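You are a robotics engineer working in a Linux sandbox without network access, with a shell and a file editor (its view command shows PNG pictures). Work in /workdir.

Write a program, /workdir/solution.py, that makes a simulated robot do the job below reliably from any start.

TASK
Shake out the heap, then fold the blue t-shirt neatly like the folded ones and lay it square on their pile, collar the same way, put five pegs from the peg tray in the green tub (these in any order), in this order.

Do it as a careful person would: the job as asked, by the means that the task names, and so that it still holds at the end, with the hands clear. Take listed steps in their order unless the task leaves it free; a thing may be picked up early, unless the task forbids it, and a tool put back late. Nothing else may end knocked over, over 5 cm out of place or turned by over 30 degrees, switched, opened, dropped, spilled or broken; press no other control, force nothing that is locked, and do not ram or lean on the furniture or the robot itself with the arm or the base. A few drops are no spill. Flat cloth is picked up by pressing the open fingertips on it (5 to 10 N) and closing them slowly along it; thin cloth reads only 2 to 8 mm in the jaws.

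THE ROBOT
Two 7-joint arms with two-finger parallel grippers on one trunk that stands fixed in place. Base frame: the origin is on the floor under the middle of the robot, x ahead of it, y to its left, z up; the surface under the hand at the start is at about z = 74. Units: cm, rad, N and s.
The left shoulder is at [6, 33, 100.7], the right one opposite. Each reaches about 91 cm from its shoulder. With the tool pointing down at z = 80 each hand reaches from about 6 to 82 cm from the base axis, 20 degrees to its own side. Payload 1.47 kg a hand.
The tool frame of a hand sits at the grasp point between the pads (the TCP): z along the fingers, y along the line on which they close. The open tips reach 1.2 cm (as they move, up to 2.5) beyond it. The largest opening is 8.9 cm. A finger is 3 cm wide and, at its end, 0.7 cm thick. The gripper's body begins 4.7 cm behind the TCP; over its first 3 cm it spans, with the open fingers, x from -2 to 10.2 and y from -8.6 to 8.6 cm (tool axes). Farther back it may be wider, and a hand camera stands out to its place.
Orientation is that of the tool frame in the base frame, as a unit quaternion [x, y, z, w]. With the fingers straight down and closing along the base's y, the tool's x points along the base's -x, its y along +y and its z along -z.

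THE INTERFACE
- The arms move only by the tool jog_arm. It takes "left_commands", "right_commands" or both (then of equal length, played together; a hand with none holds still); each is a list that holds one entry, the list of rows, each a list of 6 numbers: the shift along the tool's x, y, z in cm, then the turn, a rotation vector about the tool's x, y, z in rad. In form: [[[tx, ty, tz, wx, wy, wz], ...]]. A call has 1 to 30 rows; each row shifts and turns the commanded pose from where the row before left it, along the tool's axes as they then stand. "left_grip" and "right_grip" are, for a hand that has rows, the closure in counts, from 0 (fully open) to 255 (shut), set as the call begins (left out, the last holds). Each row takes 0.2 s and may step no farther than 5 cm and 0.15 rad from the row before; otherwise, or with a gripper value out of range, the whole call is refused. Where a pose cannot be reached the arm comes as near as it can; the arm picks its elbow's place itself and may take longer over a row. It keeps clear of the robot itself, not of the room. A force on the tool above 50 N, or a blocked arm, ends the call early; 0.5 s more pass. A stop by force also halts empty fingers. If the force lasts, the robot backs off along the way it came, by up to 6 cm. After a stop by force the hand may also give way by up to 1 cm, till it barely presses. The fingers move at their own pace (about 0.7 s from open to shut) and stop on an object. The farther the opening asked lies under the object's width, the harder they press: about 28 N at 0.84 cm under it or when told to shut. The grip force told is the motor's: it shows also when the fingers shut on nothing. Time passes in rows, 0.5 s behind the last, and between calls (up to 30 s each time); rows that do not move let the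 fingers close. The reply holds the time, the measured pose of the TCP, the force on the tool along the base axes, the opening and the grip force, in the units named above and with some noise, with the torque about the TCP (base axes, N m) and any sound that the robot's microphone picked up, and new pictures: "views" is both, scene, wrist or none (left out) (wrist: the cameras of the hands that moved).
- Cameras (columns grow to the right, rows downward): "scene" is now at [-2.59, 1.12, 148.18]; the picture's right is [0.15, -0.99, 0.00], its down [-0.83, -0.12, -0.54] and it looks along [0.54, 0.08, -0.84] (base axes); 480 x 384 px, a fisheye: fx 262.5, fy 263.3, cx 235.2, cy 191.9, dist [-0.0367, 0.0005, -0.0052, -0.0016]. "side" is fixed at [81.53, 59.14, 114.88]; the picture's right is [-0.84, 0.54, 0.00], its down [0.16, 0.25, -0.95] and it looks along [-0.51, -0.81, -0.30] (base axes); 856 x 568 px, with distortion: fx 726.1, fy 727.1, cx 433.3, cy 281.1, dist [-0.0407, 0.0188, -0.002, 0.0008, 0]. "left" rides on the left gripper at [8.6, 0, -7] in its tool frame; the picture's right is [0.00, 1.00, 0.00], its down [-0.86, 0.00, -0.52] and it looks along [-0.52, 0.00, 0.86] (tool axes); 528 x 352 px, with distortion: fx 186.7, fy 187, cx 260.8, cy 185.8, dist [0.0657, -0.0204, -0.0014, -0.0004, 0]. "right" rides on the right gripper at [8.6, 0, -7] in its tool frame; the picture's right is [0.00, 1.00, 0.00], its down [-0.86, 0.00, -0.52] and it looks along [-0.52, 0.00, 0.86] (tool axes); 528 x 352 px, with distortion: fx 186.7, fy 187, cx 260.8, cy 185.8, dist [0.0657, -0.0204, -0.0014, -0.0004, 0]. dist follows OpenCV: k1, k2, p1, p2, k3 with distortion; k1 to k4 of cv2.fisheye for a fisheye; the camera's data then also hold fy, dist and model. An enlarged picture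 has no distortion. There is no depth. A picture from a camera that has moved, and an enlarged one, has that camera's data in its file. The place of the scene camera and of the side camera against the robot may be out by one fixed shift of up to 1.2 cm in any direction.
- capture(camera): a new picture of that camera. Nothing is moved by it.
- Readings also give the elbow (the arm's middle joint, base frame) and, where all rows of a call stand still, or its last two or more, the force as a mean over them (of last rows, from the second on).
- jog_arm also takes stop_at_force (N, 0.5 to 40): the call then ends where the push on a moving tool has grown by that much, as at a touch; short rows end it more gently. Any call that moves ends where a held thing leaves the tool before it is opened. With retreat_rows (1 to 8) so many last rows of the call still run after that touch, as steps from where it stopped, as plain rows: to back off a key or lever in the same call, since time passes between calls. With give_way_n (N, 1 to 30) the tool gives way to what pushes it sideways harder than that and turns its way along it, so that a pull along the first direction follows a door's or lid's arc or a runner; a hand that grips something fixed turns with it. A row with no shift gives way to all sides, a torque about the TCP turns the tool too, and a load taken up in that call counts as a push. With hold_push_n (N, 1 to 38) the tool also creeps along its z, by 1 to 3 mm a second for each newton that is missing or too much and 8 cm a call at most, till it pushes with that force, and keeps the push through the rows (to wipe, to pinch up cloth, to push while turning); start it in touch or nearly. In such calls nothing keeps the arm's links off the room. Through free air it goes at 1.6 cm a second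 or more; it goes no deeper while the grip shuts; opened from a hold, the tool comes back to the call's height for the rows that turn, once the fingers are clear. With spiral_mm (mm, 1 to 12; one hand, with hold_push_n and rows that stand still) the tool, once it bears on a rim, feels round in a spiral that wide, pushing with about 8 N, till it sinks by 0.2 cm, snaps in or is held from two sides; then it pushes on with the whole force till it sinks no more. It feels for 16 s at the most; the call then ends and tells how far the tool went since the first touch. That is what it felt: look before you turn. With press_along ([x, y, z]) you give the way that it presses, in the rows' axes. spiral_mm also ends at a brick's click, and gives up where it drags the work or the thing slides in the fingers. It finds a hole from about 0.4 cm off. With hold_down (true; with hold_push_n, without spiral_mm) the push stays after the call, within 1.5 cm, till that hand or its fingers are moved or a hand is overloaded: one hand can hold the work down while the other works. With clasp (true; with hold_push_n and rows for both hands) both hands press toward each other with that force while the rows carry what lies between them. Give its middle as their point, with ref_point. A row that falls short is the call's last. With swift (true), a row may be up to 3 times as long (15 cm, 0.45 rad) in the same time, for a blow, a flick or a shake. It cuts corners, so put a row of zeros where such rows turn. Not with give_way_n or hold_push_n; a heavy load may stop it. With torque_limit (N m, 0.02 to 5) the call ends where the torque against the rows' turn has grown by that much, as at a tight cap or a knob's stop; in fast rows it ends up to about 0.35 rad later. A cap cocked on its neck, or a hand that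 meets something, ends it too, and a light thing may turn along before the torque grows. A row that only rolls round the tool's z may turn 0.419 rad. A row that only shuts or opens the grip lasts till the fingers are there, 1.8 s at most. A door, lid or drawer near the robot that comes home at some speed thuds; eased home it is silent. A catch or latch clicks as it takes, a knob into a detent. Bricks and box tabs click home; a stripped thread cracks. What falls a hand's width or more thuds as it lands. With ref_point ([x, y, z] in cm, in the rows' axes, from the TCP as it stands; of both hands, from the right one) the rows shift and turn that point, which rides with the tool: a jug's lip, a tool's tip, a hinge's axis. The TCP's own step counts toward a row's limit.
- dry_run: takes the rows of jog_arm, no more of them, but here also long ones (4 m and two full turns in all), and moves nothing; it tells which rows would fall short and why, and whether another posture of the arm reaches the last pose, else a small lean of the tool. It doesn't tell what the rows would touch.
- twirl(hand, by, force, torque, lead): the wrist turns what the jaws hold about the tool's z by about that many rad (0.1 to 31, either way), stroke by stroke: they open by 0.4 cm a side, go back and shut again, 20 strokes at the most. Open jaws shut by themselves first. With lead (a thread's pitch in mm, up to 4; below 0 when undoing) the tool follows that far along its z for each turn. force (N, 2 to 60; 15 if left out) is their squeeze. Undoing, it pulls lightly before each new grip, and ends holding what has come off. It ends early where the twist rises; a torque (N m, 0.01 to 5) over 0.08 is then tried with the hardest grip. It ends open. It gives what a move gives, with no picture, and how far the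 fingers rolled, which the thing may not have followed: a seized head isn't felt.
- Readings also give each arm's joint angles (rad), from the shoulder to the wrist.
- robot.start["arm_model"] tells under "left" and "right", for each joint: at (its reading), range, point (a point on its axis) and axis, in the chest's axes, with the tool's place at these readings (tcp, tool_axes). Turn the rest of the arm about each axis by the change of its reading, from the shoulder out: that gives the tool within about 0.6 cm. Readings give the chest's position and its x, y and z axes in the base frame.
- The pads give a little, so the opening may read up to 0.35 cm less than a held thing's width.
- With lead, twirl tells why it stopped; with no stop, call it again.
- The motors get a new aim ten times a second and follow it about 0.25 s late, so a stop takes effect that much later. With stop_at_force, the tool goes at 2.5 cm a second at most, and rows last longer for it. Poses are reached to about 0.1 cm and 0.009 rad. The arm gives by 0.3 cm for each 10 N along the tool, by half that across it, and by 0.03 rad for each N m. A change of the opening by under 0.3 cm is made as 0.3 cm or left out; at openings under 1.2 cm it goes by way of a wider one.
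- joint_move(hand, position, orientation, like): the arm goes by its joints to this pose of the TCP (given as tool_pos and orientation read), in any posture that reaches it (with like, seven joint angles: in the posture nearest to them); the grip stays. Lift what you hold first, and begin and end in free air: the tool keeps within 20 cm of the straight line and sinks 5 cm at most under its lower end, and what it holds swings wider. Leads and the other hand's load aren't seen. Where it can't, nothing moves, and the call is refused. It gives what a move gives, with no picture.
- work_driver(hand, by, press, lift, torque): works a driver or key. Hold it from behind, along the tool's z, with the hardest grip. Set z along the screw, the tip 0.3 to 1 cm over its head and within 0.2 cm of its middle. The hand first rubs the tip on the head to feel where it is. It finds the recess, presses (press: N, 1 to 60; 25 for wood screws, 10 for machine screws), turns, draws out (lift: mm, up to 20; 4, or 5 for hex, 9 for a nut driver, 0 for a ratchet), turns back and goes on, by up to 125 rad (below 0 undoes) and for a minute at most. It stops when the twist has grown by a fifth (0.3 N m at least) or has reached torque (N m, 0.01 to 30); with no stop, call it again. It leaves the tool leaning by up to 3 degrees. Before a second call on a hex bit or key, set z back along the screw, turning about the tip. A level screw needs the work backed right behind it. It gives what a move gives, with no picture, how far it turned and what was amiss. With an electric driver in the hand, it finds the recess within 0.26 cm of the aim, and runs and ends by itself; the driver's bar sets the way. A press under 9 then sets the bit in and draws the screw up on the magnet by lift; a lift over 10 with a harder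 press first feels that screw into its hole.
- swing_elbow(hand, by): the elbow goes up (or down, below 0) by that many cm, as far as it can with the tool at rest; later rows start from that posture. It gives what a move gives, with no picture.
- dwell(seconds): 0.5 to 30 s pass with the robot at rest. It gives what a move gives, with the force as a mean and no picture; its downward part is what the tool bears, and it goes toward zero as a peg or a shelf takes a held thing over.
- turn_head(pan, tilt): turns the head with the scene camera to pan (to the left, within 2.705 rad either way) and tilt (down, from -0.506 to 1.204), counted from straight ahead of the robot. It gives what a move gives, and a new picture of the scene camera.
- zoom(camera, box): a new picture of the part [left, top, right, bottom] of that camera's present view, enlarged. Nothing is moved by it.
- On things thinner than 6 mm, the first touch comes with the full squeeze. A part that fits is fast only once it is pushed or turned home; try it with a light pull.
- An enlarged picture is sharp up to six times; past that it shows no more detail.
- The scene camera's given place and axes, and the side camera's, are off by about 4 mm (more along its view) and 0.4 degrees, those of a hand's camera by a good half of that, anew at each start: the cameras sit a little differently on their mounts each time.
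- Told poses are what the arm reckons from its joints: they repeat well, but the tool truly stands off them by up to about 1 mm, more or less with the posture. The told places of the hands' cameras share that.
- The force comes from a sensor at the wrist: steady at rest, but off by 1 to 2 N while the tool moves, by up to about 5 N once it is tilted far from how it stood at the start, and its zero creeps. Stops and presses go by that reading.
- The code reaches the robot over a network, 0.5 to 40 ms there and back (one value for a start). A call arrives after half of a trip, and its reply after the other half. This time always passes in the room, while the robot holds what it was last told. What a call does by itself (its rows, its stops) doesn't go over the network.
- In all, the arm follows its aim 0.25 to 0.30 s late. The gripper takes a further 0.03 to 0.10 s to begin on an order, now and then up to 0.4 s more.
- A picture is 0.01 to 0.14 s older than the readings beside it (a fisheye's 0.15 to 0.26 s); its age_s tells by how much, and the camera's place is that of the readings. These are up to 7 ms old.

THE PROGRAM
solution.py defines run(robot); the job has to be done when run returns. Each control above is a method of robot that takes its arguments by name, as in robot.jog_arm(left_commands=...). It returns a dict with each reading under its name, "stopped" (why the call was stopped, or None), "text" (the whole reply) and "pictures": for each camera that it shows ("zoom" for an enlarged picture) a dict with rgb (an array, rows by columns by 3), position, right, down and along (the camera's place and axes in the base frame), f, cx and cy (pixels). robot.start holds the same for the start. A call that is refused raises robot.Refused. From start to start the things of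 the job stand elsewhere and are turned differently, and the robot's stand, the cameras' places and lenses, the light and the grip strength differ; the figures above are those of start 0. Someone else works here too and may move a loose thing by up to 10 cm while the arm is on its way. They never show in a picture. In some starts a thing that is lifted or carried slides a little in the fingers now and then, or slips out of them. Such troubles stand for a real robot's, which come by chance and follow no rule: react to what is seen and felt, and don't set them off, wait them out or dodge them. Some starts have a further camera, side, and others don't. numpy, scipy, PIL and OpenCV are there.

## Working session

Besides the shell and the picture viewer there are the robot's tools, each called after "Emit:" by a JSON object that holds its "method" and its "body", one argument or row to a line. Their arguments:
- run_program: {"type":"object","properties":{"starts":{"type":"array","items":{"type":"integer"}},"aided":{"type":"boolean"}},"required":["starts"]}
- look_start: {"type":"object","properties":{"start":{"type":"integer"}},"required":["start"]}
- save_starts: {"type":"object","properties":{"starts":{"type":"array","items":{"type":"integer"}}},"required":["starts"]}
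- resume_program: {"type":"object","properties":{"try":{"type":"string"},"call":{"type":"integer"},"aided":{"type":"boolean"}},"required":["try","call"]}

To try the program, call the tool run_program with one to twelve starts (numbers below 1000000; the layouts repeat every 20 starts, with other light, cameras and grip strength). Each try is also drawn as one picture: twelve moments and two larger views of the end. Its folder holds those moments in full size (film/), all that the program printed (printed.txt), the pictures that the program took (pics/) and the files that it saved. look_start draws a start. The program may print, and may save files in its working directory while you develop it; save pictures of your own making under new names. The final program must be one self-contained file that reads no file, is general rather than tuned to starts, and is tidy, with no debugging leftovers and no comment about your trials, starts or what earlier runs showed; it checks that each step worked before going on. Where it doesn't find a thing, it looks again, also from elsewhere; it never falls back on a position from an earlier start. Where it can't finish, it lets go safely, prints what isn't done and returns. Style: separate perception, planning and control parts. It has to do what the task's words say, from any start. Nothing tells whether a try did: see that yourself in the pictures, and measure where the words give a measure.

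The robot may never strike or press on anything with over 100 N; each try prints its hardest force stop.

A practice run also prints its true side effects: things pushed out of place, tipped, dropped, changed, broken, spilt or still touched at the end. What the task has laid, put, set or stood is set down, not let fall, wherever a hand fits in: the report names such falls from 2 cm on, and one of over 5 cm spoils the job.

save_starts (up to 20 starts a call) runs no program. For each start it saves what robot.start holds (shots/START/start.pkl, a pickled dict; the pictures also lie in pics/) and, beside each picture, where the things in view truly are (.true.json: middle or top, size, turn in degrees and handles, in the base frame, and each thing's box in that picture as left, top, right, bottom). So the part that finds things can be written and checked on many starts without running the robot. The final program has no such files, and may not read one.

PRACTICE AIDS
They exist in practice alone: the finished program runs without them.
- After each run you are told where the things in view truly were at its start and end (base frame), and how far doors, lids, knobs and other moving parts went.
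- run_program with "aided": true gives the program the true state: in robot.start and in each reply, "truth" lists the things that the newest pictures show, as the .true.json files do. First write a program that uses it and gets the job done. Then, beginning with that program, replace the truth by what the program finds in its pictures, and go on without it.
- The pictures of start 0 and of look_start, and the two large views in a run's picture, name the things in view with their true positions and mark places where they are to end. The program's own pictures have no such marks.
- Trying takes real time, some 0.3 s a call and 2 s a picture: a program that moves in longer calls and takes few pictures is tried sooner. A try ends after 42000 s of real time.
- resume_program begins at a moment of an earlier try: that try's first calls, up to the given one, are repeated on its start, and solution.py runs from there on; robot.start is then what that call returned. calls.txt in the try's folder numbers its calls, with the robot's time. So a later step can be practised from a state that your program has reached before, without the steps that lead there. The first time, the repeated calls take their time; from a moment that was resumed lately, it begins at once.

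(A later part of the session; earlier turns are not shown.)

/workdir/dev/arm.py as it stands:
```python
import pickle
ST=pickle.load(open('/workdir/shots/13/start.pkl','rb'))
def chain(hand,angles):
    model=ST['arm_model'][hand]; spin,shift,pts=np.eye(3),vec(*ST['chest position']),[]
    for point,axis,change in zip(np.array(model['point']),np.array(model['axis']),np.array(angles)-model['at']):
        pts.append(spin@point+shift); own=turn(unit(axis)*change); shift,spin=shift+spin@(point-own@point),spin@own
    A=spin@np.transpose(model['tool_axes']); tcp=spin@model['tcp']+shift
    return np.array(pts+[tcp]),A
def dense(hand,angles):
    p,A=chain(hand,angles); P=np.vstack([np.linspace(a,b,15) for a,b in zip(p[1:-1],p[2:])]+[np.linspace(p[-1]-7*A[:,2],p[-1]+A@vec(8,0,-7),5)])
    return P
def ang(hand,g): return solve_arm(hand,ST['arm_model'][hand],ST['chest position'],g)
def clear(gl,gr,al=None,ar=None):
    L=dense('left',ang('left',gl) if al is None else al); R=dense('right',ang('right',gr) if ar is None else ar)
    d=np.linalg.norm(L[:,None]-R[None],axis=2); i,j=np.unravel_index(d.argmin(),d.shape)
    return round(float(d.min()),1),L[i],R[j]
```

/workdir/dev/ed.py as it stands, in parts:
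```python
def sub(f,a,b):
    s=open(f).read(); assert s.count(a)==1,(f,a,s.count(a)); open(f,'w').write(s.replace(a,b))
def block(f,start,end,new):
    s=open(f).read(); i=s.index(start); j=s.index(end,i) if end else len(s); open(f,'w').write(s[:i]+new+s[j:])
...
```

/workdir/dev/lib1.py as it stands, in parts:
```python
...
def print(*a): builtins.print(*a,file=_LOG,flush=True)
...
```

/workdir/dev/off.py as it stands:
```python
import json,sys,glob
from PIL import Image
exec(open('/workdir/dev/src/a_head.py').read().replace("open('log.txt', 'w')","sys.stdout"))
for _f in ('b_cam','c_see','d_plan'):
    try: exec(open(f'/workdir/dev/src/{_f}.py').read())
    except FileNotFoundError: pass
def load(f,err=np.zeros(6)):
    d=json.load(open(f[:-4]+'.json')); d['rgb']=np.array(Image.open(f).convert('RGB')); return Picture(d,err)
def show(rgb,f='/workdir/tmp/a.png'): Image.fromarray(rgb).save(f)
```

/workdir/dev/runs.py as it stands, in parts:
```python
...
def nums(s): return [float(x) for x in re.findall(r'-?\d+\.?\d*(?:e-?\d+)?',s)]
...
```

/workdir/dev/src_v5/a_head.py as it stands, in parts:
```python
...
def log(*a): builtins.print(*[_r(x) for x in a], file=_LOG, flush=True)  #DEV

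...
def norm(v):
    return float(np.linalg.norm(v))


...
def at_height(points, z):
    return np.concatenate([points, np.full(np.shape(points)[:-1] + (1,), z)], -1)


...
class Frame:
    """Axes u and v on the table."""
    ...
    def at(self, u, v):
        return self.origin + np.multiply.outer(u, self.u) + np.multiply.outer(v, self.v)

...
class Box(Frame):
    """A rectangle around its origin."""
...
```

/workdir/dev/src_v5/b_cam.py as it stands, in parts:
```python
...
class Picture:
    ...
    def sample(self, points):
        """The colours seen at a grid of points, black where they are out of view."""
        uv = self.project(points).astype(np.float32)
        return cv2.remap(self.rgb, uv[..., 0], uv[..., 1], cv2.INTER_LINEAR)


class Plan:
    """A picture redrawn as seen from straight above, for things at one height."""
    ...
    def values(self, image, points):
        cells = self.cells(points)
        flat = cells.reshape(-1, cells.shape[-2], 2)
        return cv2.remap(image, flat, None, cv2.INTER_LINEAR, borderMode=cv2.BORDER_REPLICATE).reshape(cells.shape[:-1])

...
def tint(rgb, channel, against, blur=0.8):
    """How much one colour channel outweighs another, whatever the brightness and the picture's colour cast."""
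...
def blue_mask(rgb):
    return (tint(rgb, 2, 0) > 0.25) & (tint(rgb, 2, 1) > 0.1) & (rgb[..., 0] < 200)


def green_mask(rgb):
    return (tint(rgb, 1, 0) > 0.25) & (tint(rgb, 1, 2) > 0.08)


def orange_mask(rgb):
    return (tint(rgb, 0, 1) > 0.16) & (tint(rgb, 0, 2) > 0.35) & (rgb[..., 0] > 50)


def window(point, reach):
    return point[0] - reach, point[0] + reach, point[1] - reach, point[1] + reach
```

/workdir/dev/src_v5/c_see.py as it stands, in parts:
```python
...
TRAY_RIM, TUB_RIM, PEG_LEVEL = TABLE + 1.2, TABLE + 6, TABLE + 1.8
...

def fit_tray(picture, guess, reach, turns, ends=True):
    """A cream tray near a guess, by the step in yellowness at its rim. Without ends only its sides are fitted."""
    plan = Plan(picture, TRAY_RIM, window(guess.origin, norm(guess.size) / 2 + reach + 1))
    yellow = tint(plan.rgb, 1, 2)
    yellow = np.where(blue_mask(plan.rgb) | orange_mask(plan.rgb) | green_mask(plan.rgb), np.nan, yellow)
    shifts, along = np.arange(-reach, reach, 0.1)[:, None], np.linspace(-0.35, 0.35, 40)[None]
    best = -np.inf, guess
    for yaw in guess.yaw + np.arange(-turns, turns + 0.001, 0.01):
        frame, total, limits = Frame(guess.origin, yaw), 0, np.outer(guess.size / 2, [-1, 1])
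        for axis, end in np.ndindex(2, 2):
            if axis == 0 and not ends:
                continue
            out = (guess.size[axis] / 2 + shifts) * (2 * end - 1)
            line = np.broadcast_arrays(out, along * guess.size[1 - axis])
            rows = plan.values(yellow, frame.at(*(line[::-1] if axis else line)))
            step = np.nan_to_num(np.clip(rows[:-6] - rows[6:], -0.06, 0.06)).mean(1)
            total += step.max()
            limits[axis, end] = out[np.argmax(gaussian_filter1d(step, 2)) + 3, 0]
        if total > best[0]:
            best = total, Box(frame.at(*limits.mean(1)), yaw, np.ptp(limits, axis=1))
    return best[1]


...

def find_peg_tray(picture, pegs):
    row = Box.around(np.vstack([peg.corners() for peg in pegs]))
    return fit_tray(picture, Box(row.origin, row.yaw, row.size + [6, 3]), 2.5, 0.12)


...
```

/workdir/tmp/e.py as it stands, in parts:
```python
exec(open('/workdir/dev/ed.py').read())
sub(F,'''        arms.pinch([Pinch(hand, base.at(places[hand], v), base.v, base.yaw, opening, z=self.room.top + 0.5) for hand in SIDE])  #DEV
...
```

View /workdir/tmp/a.png

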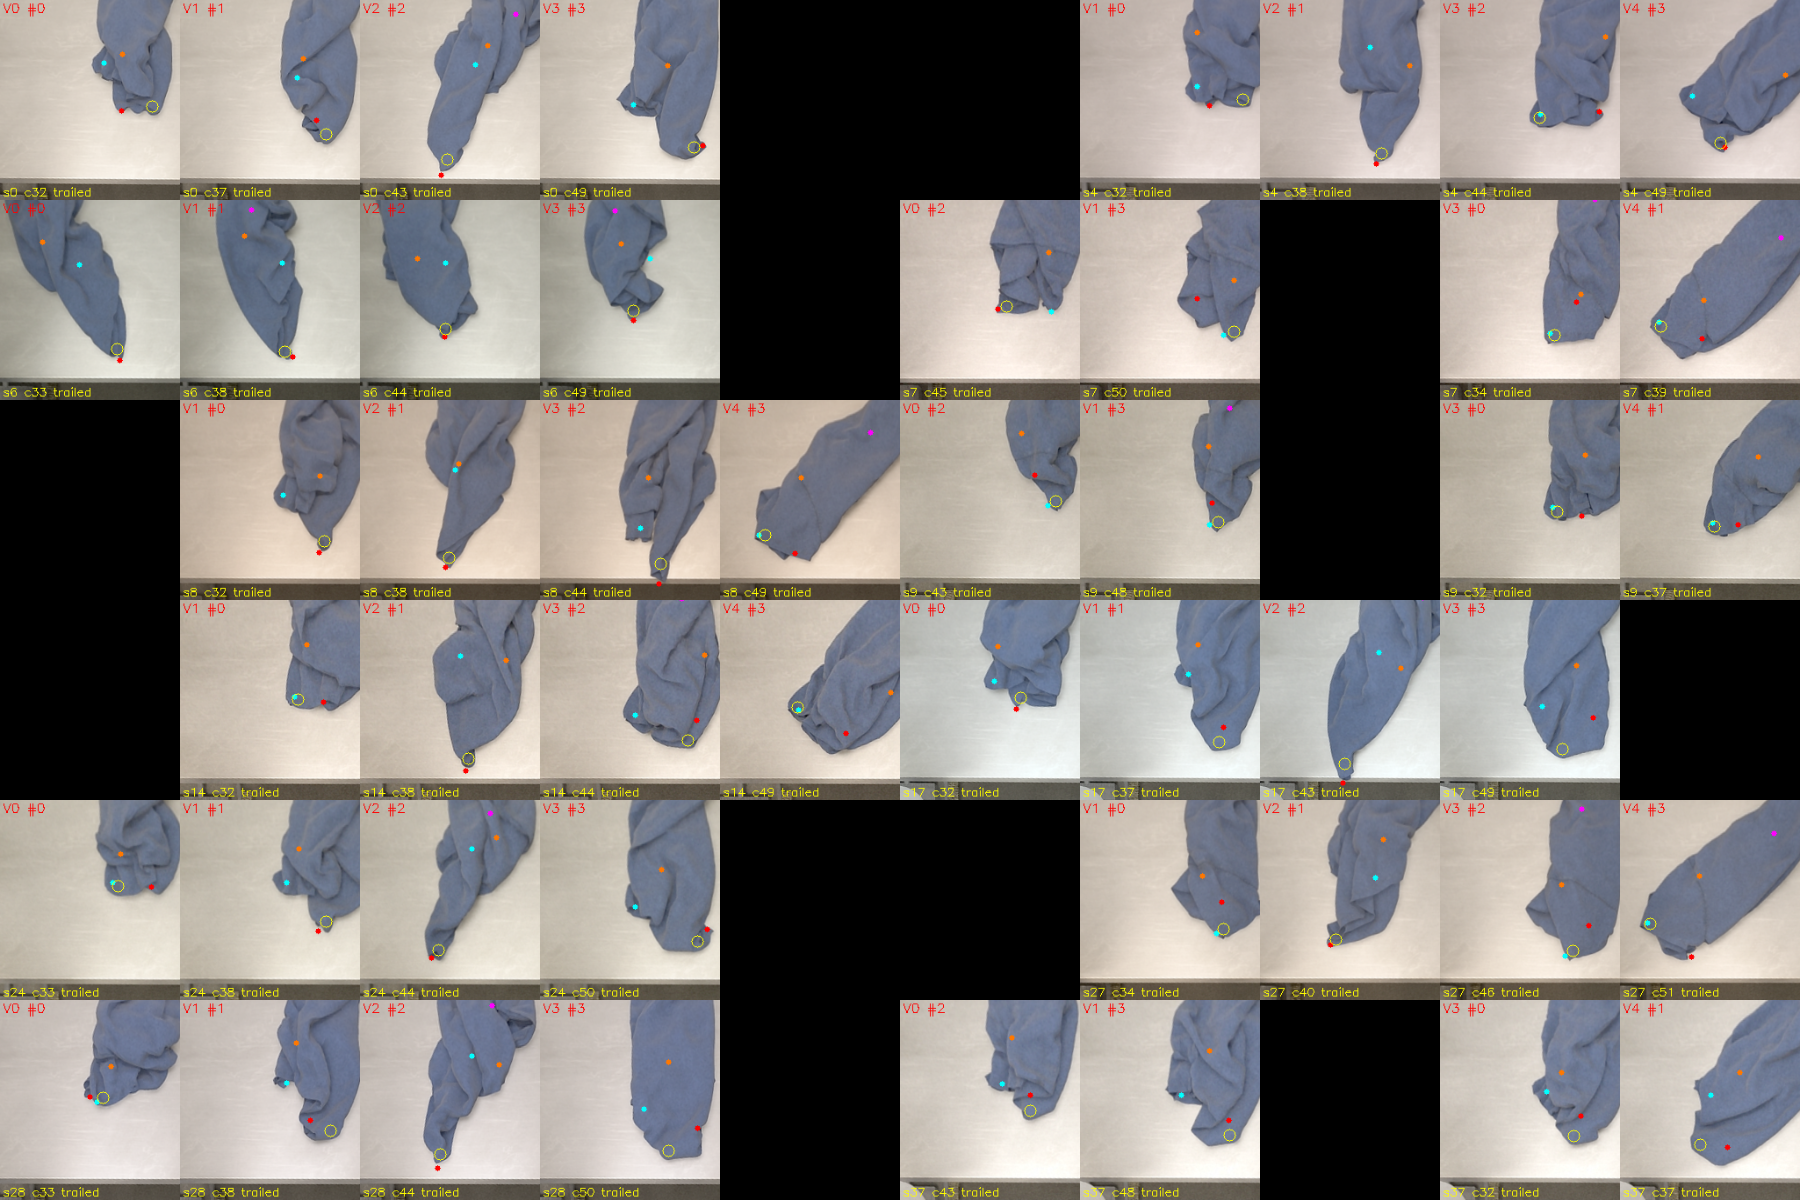

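```bash
cd /workdir; for k in 0 4 6 7 8 9 14 17 24 27 28 37; do echo "$k $(grep -E 'TRAIL|would pinch' runs/037_start$k/log.txt | tail -2 | tr '\n' ' ') $(tail -1 runs/037_start$k/log.txt | cut -c1-110)"; done; for k in 21 22 24 25 31 33 34 35 36; do echo "== $k"; grep -E "VARIANT|folded <|right edge|places|pinch \[\['left'.*'right'|pinch \[\['right'.*'left'" runs/035_start$k/log.txt | cut -c1-250; done
```

```text
0 TRAIL 4    would pinch [34.6 19.2]        hem [[32.3, 12.4, 74.2], [52.2, 7.0, 74.2]] slv [[74.6, -21.0, 100.3], [43.3, 23.9, 74.1]] neck [63.9, -
4 TRAIL 0    would pinch [41.4 10.8]        hem [[41.9, 8.7, 74.2], [60.7, 1.6, 74.1]] slv [[81.5, 2.2, 93.2], [46.5, 16.1, 74.1]] neck [76.4, 5.5, 
6 TRAIL 4    would pinch [35.9  0.5]        hem [[38.7, 7.1, 74.1], [44.3, 7.0, 77.2]] slv [[77.5, 23.7, 95.2], [33.0, 1.1, 75.2]] neck [56.5, 25.2,
7 TRAIL 2    would pinch [25.8  9.6]        hem [[21.4, 9.6, 74.2], [51.5, 6.4, 74.5]] slv [[76.3, -9.5, 95.9], [42.0, 7.1, 74.1]] neck [67.8, -8.4,
8 TRAIL 0    would pinch [38.4  1.8]        hem [[38.8, -0.3, 74.2], [56.3, 7.0, 75.8]] slv [[81.7, -3.6, 93.5], [40.7, 9.6, 75.7]] neck [73.7, -0.9
9 TRAIL 2    would pinch [30.7 14.2]        hem [[28.0, 13.9, 74.2], [48.3, 3.6, 75.2]] slv [[82.5, 0.4, 93.8], [54.1, 11.4, 74.1]] neck [63.4, 1.9,
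14 TRAIL 0    would pinch [40.7 13.9]        hem [[43.3, 10.0, 74.1], [58.4, 4.4, 74.1]] slv [[81.8, 4.4, 93.3], [43.2, 18.4, 74.1]] neck [74.7, 11.0
17 TRAIL 4    would pinch [29.6 20. ]        hem [[33.2, 14.1, 74.1], [45.1, 6.2, 74.2]] slv [[69.7, -20.9, 99.0], [39.7, 18.1, 74.1]] neck [57.8, -6
24 TRAIL 4    would pinch [36.1 19.6]        hem [[36.3, 12.3, 74.2], [52.3, 10.4, 74.9]] slv [[75.4, -20.9, 98.7], [45.2, 22.9, 74.1]] neck [63.6, -
27 TRAIL 0    would pinch [37.6 -1.5]        hem [[39.2, 2.3, 74.2], [51.7, 5.6, 74.8]] slv [[75.6, -7.6, 95.7], [36.5, -6.8, 74.3]] neck [63.8, 0.5,
28 TRAIL 4    would pinch [34.2 19.7]        hem [[37.6, 13.7, 74.6], [52.4, 9.7, 74.2]] slv [[75.3, -20.6, 99.1], [45.4, 21.0, 74.4]] neck [63.0, -2
37 TRAIL 2    would pinch [25.9 18.5]        hem [[19.5, 18.9, 73.4], [45.9, 5.7, 74.2]] slv [[77.3, 1.5, 92.9], [48.5, 12.5, 74.1]] neck [67.1, -1.7
== 21
VARIANT 0 10.0
   pinch [['left', array([43.6, 38.8]), -0.6, 0.0, -0.07], ['right', array([43.3, -5.2]), -0.6, 0.0, 0.07]]
   folded <[33. 18.] -0.0 > length 35.46 [35.96, 35.71, 35.46, 35.46, 35.33] left [13.27, 22.66, 26.02, 27.26, 26.99, 24.79, 25.24] right [15.24, 22.76, 25.3, 26.55, 26.25, 23.21, 23.71]
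   pinch [['left', array([50., -8.]), -33.77, 0.5, 0.17], ['right', array([66. , -4.8]), -0.01, 0.0, 0.07]]
   places {'right': array([11.3, 33.1]), 'left': array([17.8, 17.1])}
   folded <[36.   8.6] -2.9 > length 36.07 [36.07, 35.97, 36.2, nan, nan] left [14.53, 23.67, 32.05, 31.01, 29.7, 25.19, 25.65] right [10.37, 10.2, 9.95, 9.7, 8.97, 8.43, 7.46]
   right edge [11.22, -0.09]
   pinch [['right', array([51.2, 37.6]), 65.98, 0.69, 0.03], ['left', array([70.9, 31.6]), -2.87, 0.0, -0.07]]
   pinch [['left', array([47.3, -1.5]), 3.14, 0.0, 0.07], ['right', array([71.6,  1.8]), 4.37, 0.2, -0.01]]
== 22
VARIANT 0 11.5
   pinch [['left', array([44.2, 37.4]), 0.13, 0.0, -0.07], ['right', array([44.7, -7.5]), 0.13, 0.0, 0.07]]
   folded <[33.5 17.8] -1.5 > length 35.96 [35.91, 36.1, 35.93, 36.0, 35.96] left [14.45, 23.39, 27.59, 27.68, 28.05, 24.44, 24.81] right [17.01, 23.69, 28.24, 27.26, 27.17, 23.61, 23.74]
   pinch [['left', array([ 46.5, -10.1]), -38.57, 0.5, 0.16], ['right', array([66.5, -5.9]), -1.49, 0.0, 0.07]]
   places {'right': array([11.4, 33.5]), 'left': array([19.3, 14.4])}
   folded <[35.9  8.3] -4.4 > length 36.21 [36.16, 36.25, 36.2, nan, nan] left [15.11, 23.45, 29.06, 28.76, 28.41, 24.31, 24.65] right [10.3, 10.21, 10.26, 10.45, 10.32, 9.68, 8.95]
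   right edge [10.56, -0.02]
   pinch [['right', array([51.8, 35.5]), 47.62, 0.6, -0.19], ['left', array([71.4, 29.4]), -4.41, 0.0, -0.07]]
   pinch [['left', array([47.6, -0.7]), -2.1, 0.0, 0.07], ['right', array([69.6, -0.4]), -2.1, 0.1, 0.02]]
== 24
VARIANT 1 12.5
   pinch [['left', array([46.4, 33.2]), -131.44, 0.0, 0.07], ['right', array([ 49.1, -10.5]), 138.56, 0.0, -0.07]]
   folded <[30.6 16.6] 0.8 > length 35.9 [35.56, 35.96, 35.82, 35.91, 35.8] left [16.64, 24.77, 27.81, 28.9, 29.1, 24.19, 24.71] right [17.32, 24.35, 28.72, 25.63, 23.9, 23.98, 24.03]
   pinch [['left', array([ 44.9, -11.2]), -39.49, 0.5, 0.17], ['right', array([64.3, -6.1]), 0.76, 0.0, 0.07]]
   places {'right': array([11.7, 33.4]), 'left': array([19.8, 13.5])}
   folded <[32.1  5.6] 1.2 > length 35.86 [35.55, 35.86, 35.87, nan, nan] left [16.58, 26.35, 30.6, 32.88, 30.94, 24.13, 24.6] right [9.42, 9.52, 9.64, 9.97, 10.05, 9.69, 8.93]
   right edge [9.33, 0.02]
   pinch [['right', array([50.6, 38. ]), 49.28, 0.7, -0.22], ['left', array([64.9, 29.9]), 1.16, 0.0, -0.07]]
   pinch [['left', array([44.9, -4.5]), 4.77, 0.0, 0.07], ['right', array([65.1, -2.3]), 4.77, 0.0, 0.07]]
== 25
VARIANT 1 11.0
   pinch [['left', array([43. , 32.5]), -138.94, 0.0, 0.07], ['right', array([ 40.1, -10.3]), 131.06, 0.0, -0.07]]
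   folded <[25.6  5.2] 1.2 > length 35.96 [35.88, 35.94, 36.21, 35.96, 35.54] left [14.47, 23.38, 23.83, 29.12, 27.59, 26.18, 23.84] right [16.98, 23.69, 27.57, 27.11, 26.18, 24.06, 24.4]
   pinch [['left', array([ 41.8, -21.7]), -47.64, 0.5, 0.17], ['right', array([ 59.2, -17.6]), 1.2, 0.0, 0.07]]
   places {'right': array([12.1, 33.2]), 'left': array([19. , 16.4])}
   folded <[25.9  4.5] 0.1 > length 36.34 [36.34, 36.33, 36.56, nan, nan] left [14.61, 23.3, 25.7, 30.33, 28.15, 26.41, 23.78] right [10.03, 10.04, 10.3, 10.55, 10.3, 9.81, 9.27]
   right edge [10.39, -0.01]
   pinch [['right', array([44.7, 34.1]), 50.79, 0.5, -0.17], ['left', array([59.8, 27.4]), 0.08, 0.0, -0.07]]
   pinch [['left', array([38. , -4.1]), 1.56, 0.0, 0.07], ['right', array([60.6, -2.7]), 1.56, 0.0, 0.07]]
== 31
VARIANT 0 11.5
   pinch [['left', array([43.6, 22.8]), -0.64, 0.0, -0.07], ['right', array([ 43.3, -22.2]), -0.64, 0.0, 0.07]]
   folded <[31.3  1.7] -0.0 > length 36.06 [36.06, 36.06, 36.06, 35.89, 35.71] left [14.19, 22.4, 23.43, 26.69, 24.88, 23.62, 23.32] right [18.24, 24.18, 27.35, 26.38, 25.13, 24.43, 24.55]
   pinch [['left', array([ 46.2, -25. ]), -46.08, 0.5, 0.17], ['right', array([ 64.7, -21.9]), -0.0, 0.0, 0.07]]
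   places {'right': array([12. , 33.4]), 'left': array([18., 16.])}
   folded <[33.4 -4.5] -4.0 > length 36.52 [36.61, 36.52, 36.54, nan, nan] left [13.9, 22.76, 30.9, 33.22, 29.7, 23.37, 23.11] right [10.15, 10.22, 10.12, 10.26, 10.13, 9.5, 8.44]
   right edge [10.52, -0.03]
   pinch [['right', array([51.7, 26.2]), 53.12, 0.5, -0.07], ['left', array([69. , 15.3]), -4.03, 0.0, -0.07]]
   pinch [['left', array([ 45.2, -14.4]), -1.13, 0.0, 0.07], ['right', array([ 67.4, -13.4]), -1.13, 0.0, 0.07]]
== 33
VARIANT 0 11.5
   pinch [['left', array([42.5, 30.8]), 1.51, 0.0, -0.07], ['right', array([ 43.6, -13.2]), 1.51, 0.0, 0.07]]
   folded <[33.3 13.2] -3.7 > length 36.24 [36.34, 36.14, 36.34, 36.15, 36.18] left [14.6, 22.06, 23.51, 24.28, 26.08, 25.49, 24.13] right [18.5, 23.42, 24.62, 26.73, 27.03, 24.06, 24.17]
   pinch [['left', array([ 48. , -14.6]), -39.37, 0.5, 0.17], ['right', array([ 65.5, -12.2]), -3.71, 0.0, 0.07]]
   places {'right': array([11.6, 33.8]), 'left': array([18.4, 17.5])}
   folded <[35.6  4.1] -6.8 > length 36.79 [36.92, 36.72, 36.8, nan, nan] left [15.01, 22.55, 31.83, 34.76, 30.65, 29.15, 23.63] right [9.53, 9.82, 10.19, 10.24, 9.9, 9.75, 8.98]
   right edge [10.38, -0.02]
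   pinch [['right', array([54.9, 33.9]), 49.63, 0.62, -0.14], ['left', array([72.6, 22.6]), -6.8, 0.0, -0.07]]
   pinch [['left', array([46.7, -6.3]), -5.17, 0.0, 0.07], ['right', array([69.1, -7.2]), -5.17, 0.0, 0.07]]
== 34
VARIANT 1 12.5
   pinch [['left', array([46.4, 35.7]), -134.28, 0.0, 0.07], ['right', array([46.9, -6.8]), 135.72, 0.0, -0.07]]
   folded <[29.1 21.2] -0.0 > length 36.74 [36.49, 36.74, 36.87, 36.63, 36.5] left [14.53, 23.4, 25.33, -25.78, -24.8, 24.32, 24.46] right [17.58, 23.53, 26.16, 26.31, 27.15, 24.19, 23.94]
   pinch [['left', array([44.3, -4.5]), -35.15, 0.5, 0.17], ['right', array([63.2, -1.9]), -0.0, 0.0, 0.07]]
   places {'right': array([11.4, 34.1]), 'left': array([16.4, 15.7])}
   folded <[29.   7.6] -2.7 > length 36.76 [36.47, 36.76, 36.63, 23.61, nan] left [14.5, 21.89, 27.53, 30.1, 26.73, 23.39, 23.8] right [10.39, 11.38, 11.7, 11.49, 11.21, 10.75, 9.45]
   right edge [12.16, -0.05]
   pinch [['right', array([47.8, 36.3]), 49.71, 0.5, -0.17], ['left', array([64.2, 28.9]), -2.72, 0.0, -0.07]]
   pinch [['left', array([42.4, -3.3]), 1.7, 0.0, 0.07], ['right', array([63.7, -0.9]), 1.7, 0.0, 0.07]]
== 35
VARIANT 1 12.5
   pinch [['left', array([43.5, 39.7]), -136.49, 0.0, 0.07], ['right', array([42.4, -4.8]), 133.51, 0.0, -0.07]]
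   folded <[28.1 20.3] -1.8 > length 36.03 [35.79, 36.03, 36.4, 36.02, 36.05] left [14.53, 22.68, 23.67, 26.61, 28.18, 23.87, 24.0] right [18.93, 24.17, 28.58, 27.27, 27.34, 24.17, 24.05]
   pinch [['left', array([42.4, -8. ]), -39.23, 0.5, 0.17], ['right', array([61. , -3.9]), -1.78, 0.0, 0.07]]
   places {'right': array([11.7, 33.6]), 'left': array([19.6, 16. ])}
   folded <[31.1  8.6] -4.3 > length 36.96 [37.0, 36.99, 36.96, nan, nan] left [15.69, 23.39, 32.56, 34.47, 30.59, 28.35, 23.11] right [9.35, 9.2, 9.28, 9.28, 9.15, 8.77, 8.15]
   right edge [9.53, -0.02]
   pinch [['right', array([48.7, 39.1]), 52.78, 0.7, -0.19], ['left', array([67.2, 28.2]), -4.33, 0.0, -0.07]]
   pinch [['left', array([43.4, -1.4]), -1.19, 0.0, 0.07], ['right', array([65.1, -0.7]), -1.19, 0.0, 0.07]]
== 36
VARIANT 1 11.0
   pinch [['left', array([40. , 32.7]), -136.23, 0.0, 0.07], ['right', array([ 39.1, -12.2]), 133.77, 0.0, -0.07]]
   folded <[27.4 10.9] 0.0 > length 35.67 [35.83, 35.67, 35.58, 35.83, 35.58] left [14.89, 24.46, -27.76, 26.54, 25.33, 23.55, 23.3] right [18.27, 24.19, 28.17, 25.86, 24.96, 24.51, 24.7]
   pinch [['left', array([ 41.7, -16.5]), -44.98, 0.5, 0.17], ['right', array([ 60.6, -12.9]), 0.01, 0.0, 0.07]]
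   places {'right': array([12.4, 33.2]), 'left': array([19.7, 14.7])}
   folded <[29.7  1.7] -0.0 > length 36.05 [36.22, 36.05, 36.05, nan, nan] left [14.73, 24.53, 28.9, 26.83, 25.01, 22.79, 22.32] right [9.88, 10.21, 10.68, 10.93, 10.92, 10.37, 9.28]
   right edge [10.66, -0.0]
   pinch [['right', array([42.7, 30. ]), 50.55, 0.5, -0.17], ['left', array([63.5, 23.1]), -0.0, 0.0, -0.07]]
   pinch [['left', array([41. , -6.9]), 2.18, 0.0, 0.07], ['right', array([63.4, -5. ]), 2.18, 0.0, 0.07]]
```

```bash
cd /workdir; cat tmp/z2.py; cat tmp/w2.py; cat dev/fake.py | head -120
```

```text
exec(open('/workdir/dev/off.py').read()); exec(open('/workdir/dev/runs.py').read())
import os
run,tag=sys.argv[1:3]; ims=[]
for k in sys.argv[3:]:
    d=f'/workdir/runs/{run}_start{k}'; T=open(d+'/log.txt').read()
    calls=[l.split() for l in open(d+'/calls.txt')]
    pc=[int(c[0]) for c in calls if len(c)>3 and c[3] in('capture','turn_head','zoom')]
    pics=[f for f in sorted(glob.glob(d+'/pics/*.png')) if not os.path.basename(f).startswith('000')]
    for m in re.finditer(r'\[(\d+) [\d.]+s \d+\] '+tag+' L',T):
        w=int(m[1]); v=nums(re.findall(r'   pile <(.*?)>',T[:m.start()])[-1]); pile=Box(v[:2],np.radians(v[2]),v[3:])
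        Ps=[load(f) for c,f in zip(pc,pics) if c<w and f.endswith('left.png')][-2:]
        g=np.stack(np.meshgrid(np.arange(6,-20,-0.125),np.arange(16,-16,-0.125),indexing='ij'),-1); xy=pile.at(g[...,0],g[...,1])
        zs=np.arange(78,87,0.15); S=[]
        for z in zs:
            L=[np.log(P.sample(at_height(xy,z)).astype(np.float32).mean(2)+5) for P in Ps]
            H=[cv2.GaussianBlur(l,(0,0),1.5)-cv2.GaussianBlur(l,(0,0),6) for l in L]
            b=lambda a:cv2.GaussianBlur(a,(0,0),14)
            S.append(b(H[0]*H[1])/np.sqrt(b(H[0]**2)*b(H[1]**2)+1e-12))
        S=np.array(S); Z=zs[S.argmax(0)]
        im=cv2.applyColorMap(np.clip((Z-78)/9*255,0,255).astype(np.uint8),cv2.COLORMAP_JET)[...,::-1].copy()
        c=np.dstack([np.clip(S.max(0)*255,0,255).astype(np.uint8)]*3)
        cv2.putText(im,f's{k}',(3,15),0,0.5,(255,255,255),1); ims+=[im,c]
        print(k,np.percentile(Z[30:170,40:-40],[5,25,50,75,95]),np.median(S.max(0)[30:170,40:-40]))
sheet(ims,6)
exec(open('/workdir/dev/off.py').read()); exec(open('/workdir/dev/runs.py').read())
run=sys.argv[1]; tags=sys.argv[2].split(','); ims=[]
for k in map(int,sys.argv[3:]):
    zs,notes=parse(f'/workdir/runs/{run}_start{k}'); row=[]
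    for t in tags:
        c=[z for z in zs if z['note'] and z['note']['tag']==t and z['call']-z['note']['call']<3]
        row.append(topview(c[0],box=(16,74,-30,46),cell=0.2,h=75) if c else np.zeros((290,380,3),np.uint8))
    ims+=row
sheet(ims,len(tags))
# kinematic fake robot with painted pictures: only to catch typos / logic slips
import sys,pickle,os,inspect
os.chdir('/workdir/tmp'); sys.path.append('/workdir/tmp')
exec(open('/workdir/solution.py').read().replace("open('log.txt', 'w')","sys.stdout"))
from matplotlib_free import inside
HP=[(1.8, 0), (1.4, 4.5), (-0.3, 7.1), (2.0, 8.6), (6.3, 21), (14,29), (26, 26.7), (26.5, 23.3),(68, 23.3)]
PATTERN=resample(np.array([(u, -v) for u, v in HP] + HP[:0:-1]), 0.7)
class Fake:
    class Refused(Exception): pass
    def __init__(s,n):
        s.start=pickle.load(open(f'/workdir/shots/{n}/start.pkl','rb')); s.st={k:v for k,v in s.start.items() if k not in('pictures','truth')}
        s.P={h:[vec(*s.st[h+'_tool_pos']),Rotation.from_quat(s.st[h+'_orientation']).as_matrix()] for h in SIDE}
        s.pile=Box((52,60),0.05,(34,27)); s.tray=Box((52,60),0.05,(39,34)); s.pt=Box((38,-28),0.1,(15,21)); s.tub=Box((56,-26),0.1,(12,15))
        s.pegs=[Box(s.pt.at(0,8-4*i),0.1,(7.4,1.6)) for i in range(5)]
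        s.cloth=Box((50,5),0.3,(26,22)).corners(); s.rows=0; s.lays=0; s.shirt=None; s.stacked=False
    def stack(s): return [f.function for f in inspect.stack()]
    def reply(s,pics={},stopped=None):
        for h in SIDE:
            s.st[h+'_tool_pos']=s.P[h][0].tolist(); s.st[h+'_orientation']=Rotation.from_matrix(s.P[h][1]).as_quat().tolist()
            s.st[h+'_elbow']=[5,45*SIDE[h],125]
        sp=norm(s.tip('left')-s.tip('right')); ac=unit(s.tip('left')-s.tip('right')); S=s.stack()
        lim=43.5 if 'hang_by_hem' in S else 64 if 'stretch' in S else 60 if 'shake_open' in S else 41
        f=max(0,sp-lim)*0.8; s.st['left_force']=(-ac*f).tolist(); s.st['right_force']=(ac*f).tolist()
        s.st['clock']=round(s.st['clock'],1)
        return dict(s.st,pictures=pics,stopped=stopped,text='')
    def tip(s,h): return s.P[h][0]+TIP*s.P[h][1][:,2]
    def jog_arm(s,**a):
        S=s.stack(); stopped=None; n=set()
        assert set(a)<= {'left_commands','right_commands','left_grip','right_grip','stop_at_force','hold_push_n','press_along','swift','views'},a
        json.dumps(a)
        for h in SIDE:
            if h+'_grip' in a:
                assert h+'_commands' in a,('grip without rows',h); g=a[h+'_grip']; assert 0<=g<=255
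                o=float(np.interp(g,[0,100,120,140,245,255],[8.87,5.4,4.75,4,0.1,0]))
                if o<1:
                    o=1.56 if 'move_peg' in S else 0.5 if 'slide_tray' in S else 0 if 'survey' in S else 0.5
                    if 'move_peg' in S: s.pegs.sort(key=lambda p:norm(p.origin-s.tip(h)[:2])); print('   FAKE peg off',s.pegs[0].local(s.tip(h)[:2])); s.pegs.pop(0)
                s.st[h+'_opening']=o
            if h+'_commands' in a:
                rows=a[h+'_commands'][0]; n.add(len(rows)); assert 1<=len(rows)<=30
                for r in rows:
                    k=3 if a.get('swift') else 1
                    assert norm(r[:3])<=5*k and norm(r[3:])<=0.15*k,r
                    H=lambda: Frame(s.tip(h)[:2],bearing(s.P[h][1][:2,0])); h0=H(); d=s.P[h][1]@vec(*r[:3]); s.P[h][0]=s.P[h][0]+d; s.P[h][1]=s.P[h][1]@turn(r[3:]); h1=H()
                    if 'slide_tray' in S and s.st[h+'_opening']<1: s.tray,s.pile=[Box(h1.at(*h0.local(b.origin)),b.yaw+wrap(h1.yaw-h0.yaw),b.size) for b in (s.tray,s.pile)]
                    if 'survey' in S and s.tip(h)[2]<78.4: s.P[h][0][2]+=78.4-s.tip(h)[2]; stopped='force'; break
        assert len(n)==1; s.st['clock']+=0.2*n.pop()+0.5
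        return s.reply(stopped=stopped)
    def joint_move(s,hand,position,orientation,like):
        s.P[hand]=[vec(*position),Rotation.from_quat(orientation).as_matrix()]; s.st[hand+'_joint angles']=like; s.st['clock']+=2.5
        return s.reply()
    def script(s):
        S=s.stack(); mid=(s.tip('left')+s.tip('right'))[:2]/2
        if 'take_ends' in S and s.st['clock']>45: s.cloth=Box((50,8),0.1,(44,16)).corners()
        elif 'take_hem' in S:
            s.lays+=1
            s.cloth=Frame((104,10),np.pi).at(*PATTERN.T)
            if 'corner' in sys.argv: s.cloth=np.array([(78,30),(78,-10),(38,-6),(60,10.)])
            elif s.lays<2: s.cloth=np.array([(78,30),(78,-10),(55,-12),(38,0.),(42,24)])
        elif 'change_hands' in S: s.cloth=Frame((52.8,59),-QUARTER).at(*PATTERN.T)
        elif 'spread' in S and 'take_ends' not in S:
            yaw=wrap(bearing(s.tip('left')-s.tip('right'))-QUARTER); s.shirt=Frame(mid-52*heading(yaw),yaw); s.cloth=s.shirt.at(*PATTERN.T)
        elif 'follow' in S or 'see_folded' in S or 'see_packet' in S:
            if 'slide_right' in S: s.shirt=Frame((s.shirt.origin[0],s.tip('right')[1]+18.7),0.02)
            p=PATTERN.copy(); s.n=getattr(s,'n',0)+1; p[:,0]=np.minimum(p[:,0],{1:38,2:33.5}.get(s.n,35.1))
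            if 'turn_over' in S and 'fold_right' in S: s.folds=1
            k=2 if 'see_packet' in S else getattr(s,'folds',0)
            if k>0: p[:,1]=np.maximum(p[:,1],-10.0)
            if k>1: p[:,1]=np.minimum(p[:,1],13.3)
            s.cloth=s.shirt.at(*p.T)
        elif 'inspect' in S: s.cloth=None
        if 'see_packet' in S: s.n=5
    def render(s,place,axes,f,w,h):
        s.script()
        X,Y=np.meshgrid(np.arange(w)-w/2,np.arange(h)-h/2); D=np.stack([X/f,Y/f,np.ones_like(X)],-1)@axes
        at=lambda z:(place+D*((z-place[2])/np.minimum(D[...,2:],-1e-3)))[...,:2]
        im=np.full((h,w,3),(200,200,200),np.uint8); im[at(74)[...,0]<24]=(90,90,90)
        for b,z,c in [(s.tray,75.2,(205,200,170)),(s.pt,75.2,(205,200,170))]: im[b.gap(at(z))<0]=c
        if s.cloth is not None: im[inside(s.cloth,at(74.6))]=(50,80,150)
        for b,z,c in [(s.pile,78.1,(50,80,150)),(s.tub,80,(60,150,70))]+[(p,75.8,(220,120,40)) for p in s.pegs]: im[b.gap(at(z))<0]=c
        return dict(rgb=im,position=place.tolist(),right=axes[0].tolist(),down=axes[1].tolist(),along=axes[2].tolist(),f=f,cx=w/2,cy=h/2)
    def head(s):
        return vec(-2.6,1.1,148.2),(turn([0,0,0.15])@turn([0,0.8,0])@np.array([[0,-1,0],[0,0,-1],[1,0,0.]]).T).T
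    def turn_head(s,pan,tilt): return s.reply({'scene':s.render(*s.head(),150,480,384)})
    def zoom(s,camera,box):
        assert box[2]>box[0] and box[3]>box[1]; p,A=s.head()
        d=unit(vec(((box[0]+box[2])/2-240)/150,((box[1]+box[3])/2-192)/150,1)@A); r=unit(np.cross(d,[0,0,1]))
        return s.reply({'zoom':s.render(p,np.array([r,np.cross(d,r),d]),150*560/max(box[2]-box[0],box[3]-box[1]),640,560)})
    def capture(s,camera):
        if camera=='side': raise s.Refused()
        if camera=='scene': return s.reply()
        p,R=s.P[camera]
        return s.reply({camera:s.render(p+R@vec(8.6,0,-7),np.array([[0,1,0],[-0.86,0,-0.52],[-0.52,0,0.86]])@R.T,187,528,352)})
exec(open('/workdir/dev/arm.py').read())
_move=Arms.move
def _checked(self,*W,**k):
    for w in W:
        for h,g in w.items():
            a=ang(h,g); p,A=chain(h,a); pos,ax=tool_pose(h,g); R=np.array(ST['arm_model'][h]['range']); m=np.minimum(a-R[:,0],R[:,1]-a)
            if norm(p[-1]-pos)>0.3 or m.min()<0.15: print('   FAKE tight',h,g,round(norm(p[-1]-pos),1),'j',np.argmin(m)+1,round(m.min(),2))
    now=dict(self.aims); worst=(99,)
    for w in W:
        for t in (.34,.67,1):
            g={h:now[h]+(w.get(h,now[h])-now[h])*t for h in SIDE}; c=clear(g['left'],g['right'])
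            if c[0]<worst[0]: worst=c+(g,)
        now=g
    if worst[0]<13: print('   FAKE close',worst)
    return _move(self,*W,**k)
if os.environ.get('CHECK'): Arms.move=_checked
_links=Arms.links
def _l(self):
    for h in SIDE: self.state[h+'_elbow']=chain(h,ang(h,self.aims[h]))[0][3]
    return _links(self)
Arms.links=_l
F=Fake(13)
if 'swap' in sys.argv:
    _c=[0.04]
    def find_scoop(*a): return (_c.pop() if _c else 0.04 if a[3]>3 else 0.0),vec(8,0)
else:
    def find_scoop(*a): return (0.04 if a[3]>3 else 0.0),vec(8,0)
```

```bash
cd /workdir; cat dev/ed.py; cat > tmp/e6.py <<'EOF'
exec(open('/workdir/dev/ed.py').read())
# perception
block(C,'def fit_tray(','def find_peg_tray(','''def fit_tray(picture, guess, reach, turns, rims=((0, 0), (0, 1), (1, 0), (1, 1))):
    """A cream tray near a guess, by the step in yellowness at these rims, each given by its axis and its end."""
    plan = Plan(picture, TRAY_RIM, window(guess.origin, norm(guess.size) / 2 + reach + 1))
    yellow = tint(plan.rgb, 1, 2)
    yellow = np.where(blue_mask(plan.rgb) | orange_mask(plan.rgb) | green_mask(plan.rgb), np.nan, yellow)
    shifts, along = np.arange(-reach, reach, 0.1)[:, None], np.linspace(-0.35, 0.35, 40)[None]
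    best = -np.inf, guess
    for yaw in guess.yaw + np.arange(-turns, turns + 0.001, 0.01):
        frame, total, limits = Frame(guess.origin, yaw), 0, np.outer(guess.size / 2, [-1, 1])
        for axis, end in rims:
            out = (guess.size[axis] / 2 + shifts) * (2 * end - 1)
            line = np.broadcast_arrays(out, along * guess.size[1 - axis])
            rows = plan.values(yellow, frame.at(*(line[::-1] if axis else line)))
            step = np.nan_to_num(np.clip(rows[:-6] - rows[6:], -0.06, 0.06)).mean(1)
            total += step.max()
            moved = end if (axis, 1 - end) in rims else [0, 1]
            limits[axis, moved] += out[np.argmax(gaussian_filter1d(step, 2)) + 3, 0] - limits[axis, end]
        if total > best[0]:
            best = total, Box(frame.at(*limits.mean(1)), yaw, np.ptp(limits, axis=1))
    return best[1]


def find_linen_tray(picture, pile):
    return fit_tray(picture, Box(pile.origin, pile.yaw, pile.size + [2, 5.5]), 2.5, 0.05, ((1, 0), (1, 1)))


def find_rim(picture, tray, side):
    """The linen tray, set right by one of its long rims."""
    return fit_tray(picture, tray, 2.2, 0.09, ((1, int(side > 0)),))


''')
sub(C,'''def find_scoop(''','''def find_height(pictures, pile, top):
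    """How high the stack's plain half stands above the pile, by the levels at which two pictures of it agree."""
    u, v = np.meshgrid(np.arange(-17, 3, 0.125), np.arange(-13, 13, 0.125), indexing="ij")
    blur = lambda image, cells: cv2.GaussianBlur(image, (0, 0), cells)
    heights, agreement = np.arange(0, 9, 0.15), []
    for height in heights:
        seen = [picture.sample(at_height(pile.at(u, v), top + height)).astype(np.float32) for picture in pictures]
        one, other = (blur(light, 1.5) - blur(light, 6) for light in np.log(np.mean(seen, -1) + 5))
        agreement.append(blur(one * other, 14) / np.sqrt(blur(one ** 2, 14) * blur(other ** 2, 14) + 1e-12))
    return float(np.percentile(heights[np.argmax(agreement, 0)][(np.abs(u + 7) < 6) & (np.abs(v) < 9)], 75))


def find_scoop(''')
EOF
python3 tmp/e6.py; cat > tmp/z5.py <<'EOF'
exec(open('/workdir/dev/off.py').read()); exec(open('/workdir/dev/runs.py').read())
import os
for d in sorted(sum([glob.glob(f'/workdir/runs/{r}_start*') for r in sys.argv[1:]],[])):
    T=open(d+'/log.txt').read()
    calls=[l.split() for l in open(d+'/calls.txt')]
    pc=[int(c[0]) for c in calls if len(c)>3 and c[3] in('capture','turn_head','zoom')]
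    pics=[f for f in sorted(glob.glob(d+'/pics/*.png')) if not os.path.basename(f).startswith('000')]
    for m in re.finditer(r'\[(\d+) [\d.]+s \d+\] released L',T):
        w=int(m[1]); v=nums(re.findall(r'   pile <(.*?)>',T[:m.start()])[-1]); pile=Box(v[:2],np.radians(v[2]),v[3:])
        Ps=[load(f) for c,f in zip(pc,pics) if c<w and f.endswith('left.png')][-2:]
        top=nums(T[T.index('survey'):][:60])[1]; t=time.time()
        print(d[-11:],top,round(find_height(Ps,pile,top),2),re.findall(r'STACK.*',T)[-1],round(time.time()-t,1))
EOF
python3 tmp/z5.py 035 033
```

```text
def sub(f,a,b):
    s=open(f).read(); assert s.count(a)==1,(f,a,s.count(a)); open(f,'w').write(s.replace(a,b))
def block(f,start,end,new):
    s=open(f).read(); i=s.index(start); j=s.index(end,i) if end else len(s); open(f,'w').write(s[:i]+new+s[j:])
A,B,C,D,E,F=['/workdir/dev/src/'+n+'.py' for n in ('a_head','b_cam','c_see','d_plan','e_ctl','f_job')]
/033_start3 78.22 3.75 STACK far,left,right / left,near,right [ 0.1  0.  -1. ] [ 0.   2.5 -1. ] 0.7
/033_start4 78.32 4.95 STACK far,left,right / left,near,right [ 0.2  0.2 -0.8] [-0.5  1.2 -1.1] 0.5
/033_start5 78.27 5.25 STACK far,left,right / left,near,right [ 0.5  0.6 -0.2] [ 0.9  2.6 -0.4] 0.5
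/033_start6 78.22 5.25 STACK far,left,right / left,near,right [ 1.5 -0.1 -0.9] [-0.1 -0.4 -0.9] 0.5
/033_start7 78.33 6.75 STACK far,left,right / left,near,right [ 0.1  3.7 -0.7] [ 3.7  4.9 -1. ] 0.5
035_start21 78.17 2.7 STACK scoop 0.0335 [ 8.8 -0.5] beyond 1.91 0.5
035_start22 78.3 3.3 STACK scoop 0.0369 [ 9.6 -0.5] beyond 1.12 0.5
035_start24 78.3 3.15 STACK scoop 0.0429 [ 8.1 -3. ] beyond 0.97 0.5
035_start25 78.3 3.15 STACK scoop 0.0344 [ 9.2 -1. ] beyond 1.61 0.5
035_start31 78.31 3.75 STACK scoop 0.0297 [10.3 -1. ] beyond 1.09 0.5
035_start33 78.33 3.45 STACK scoop 0.0417 [ 9.9 -1. ] beyond 1.19 0.5
035_start34 78.19 5.4 STACK scoop 0.0220 [8.9 1. ] beyond 1.73 0.6
035_start35 78.31 3.3 STACK scoop 0.0382 [10.2 -1. ] beyond 1.84 0.5
035_start36 78.35 3.15 STACK scoop 0.0358 [ 9.8 -0.5] beyond 1.42 0.5
```

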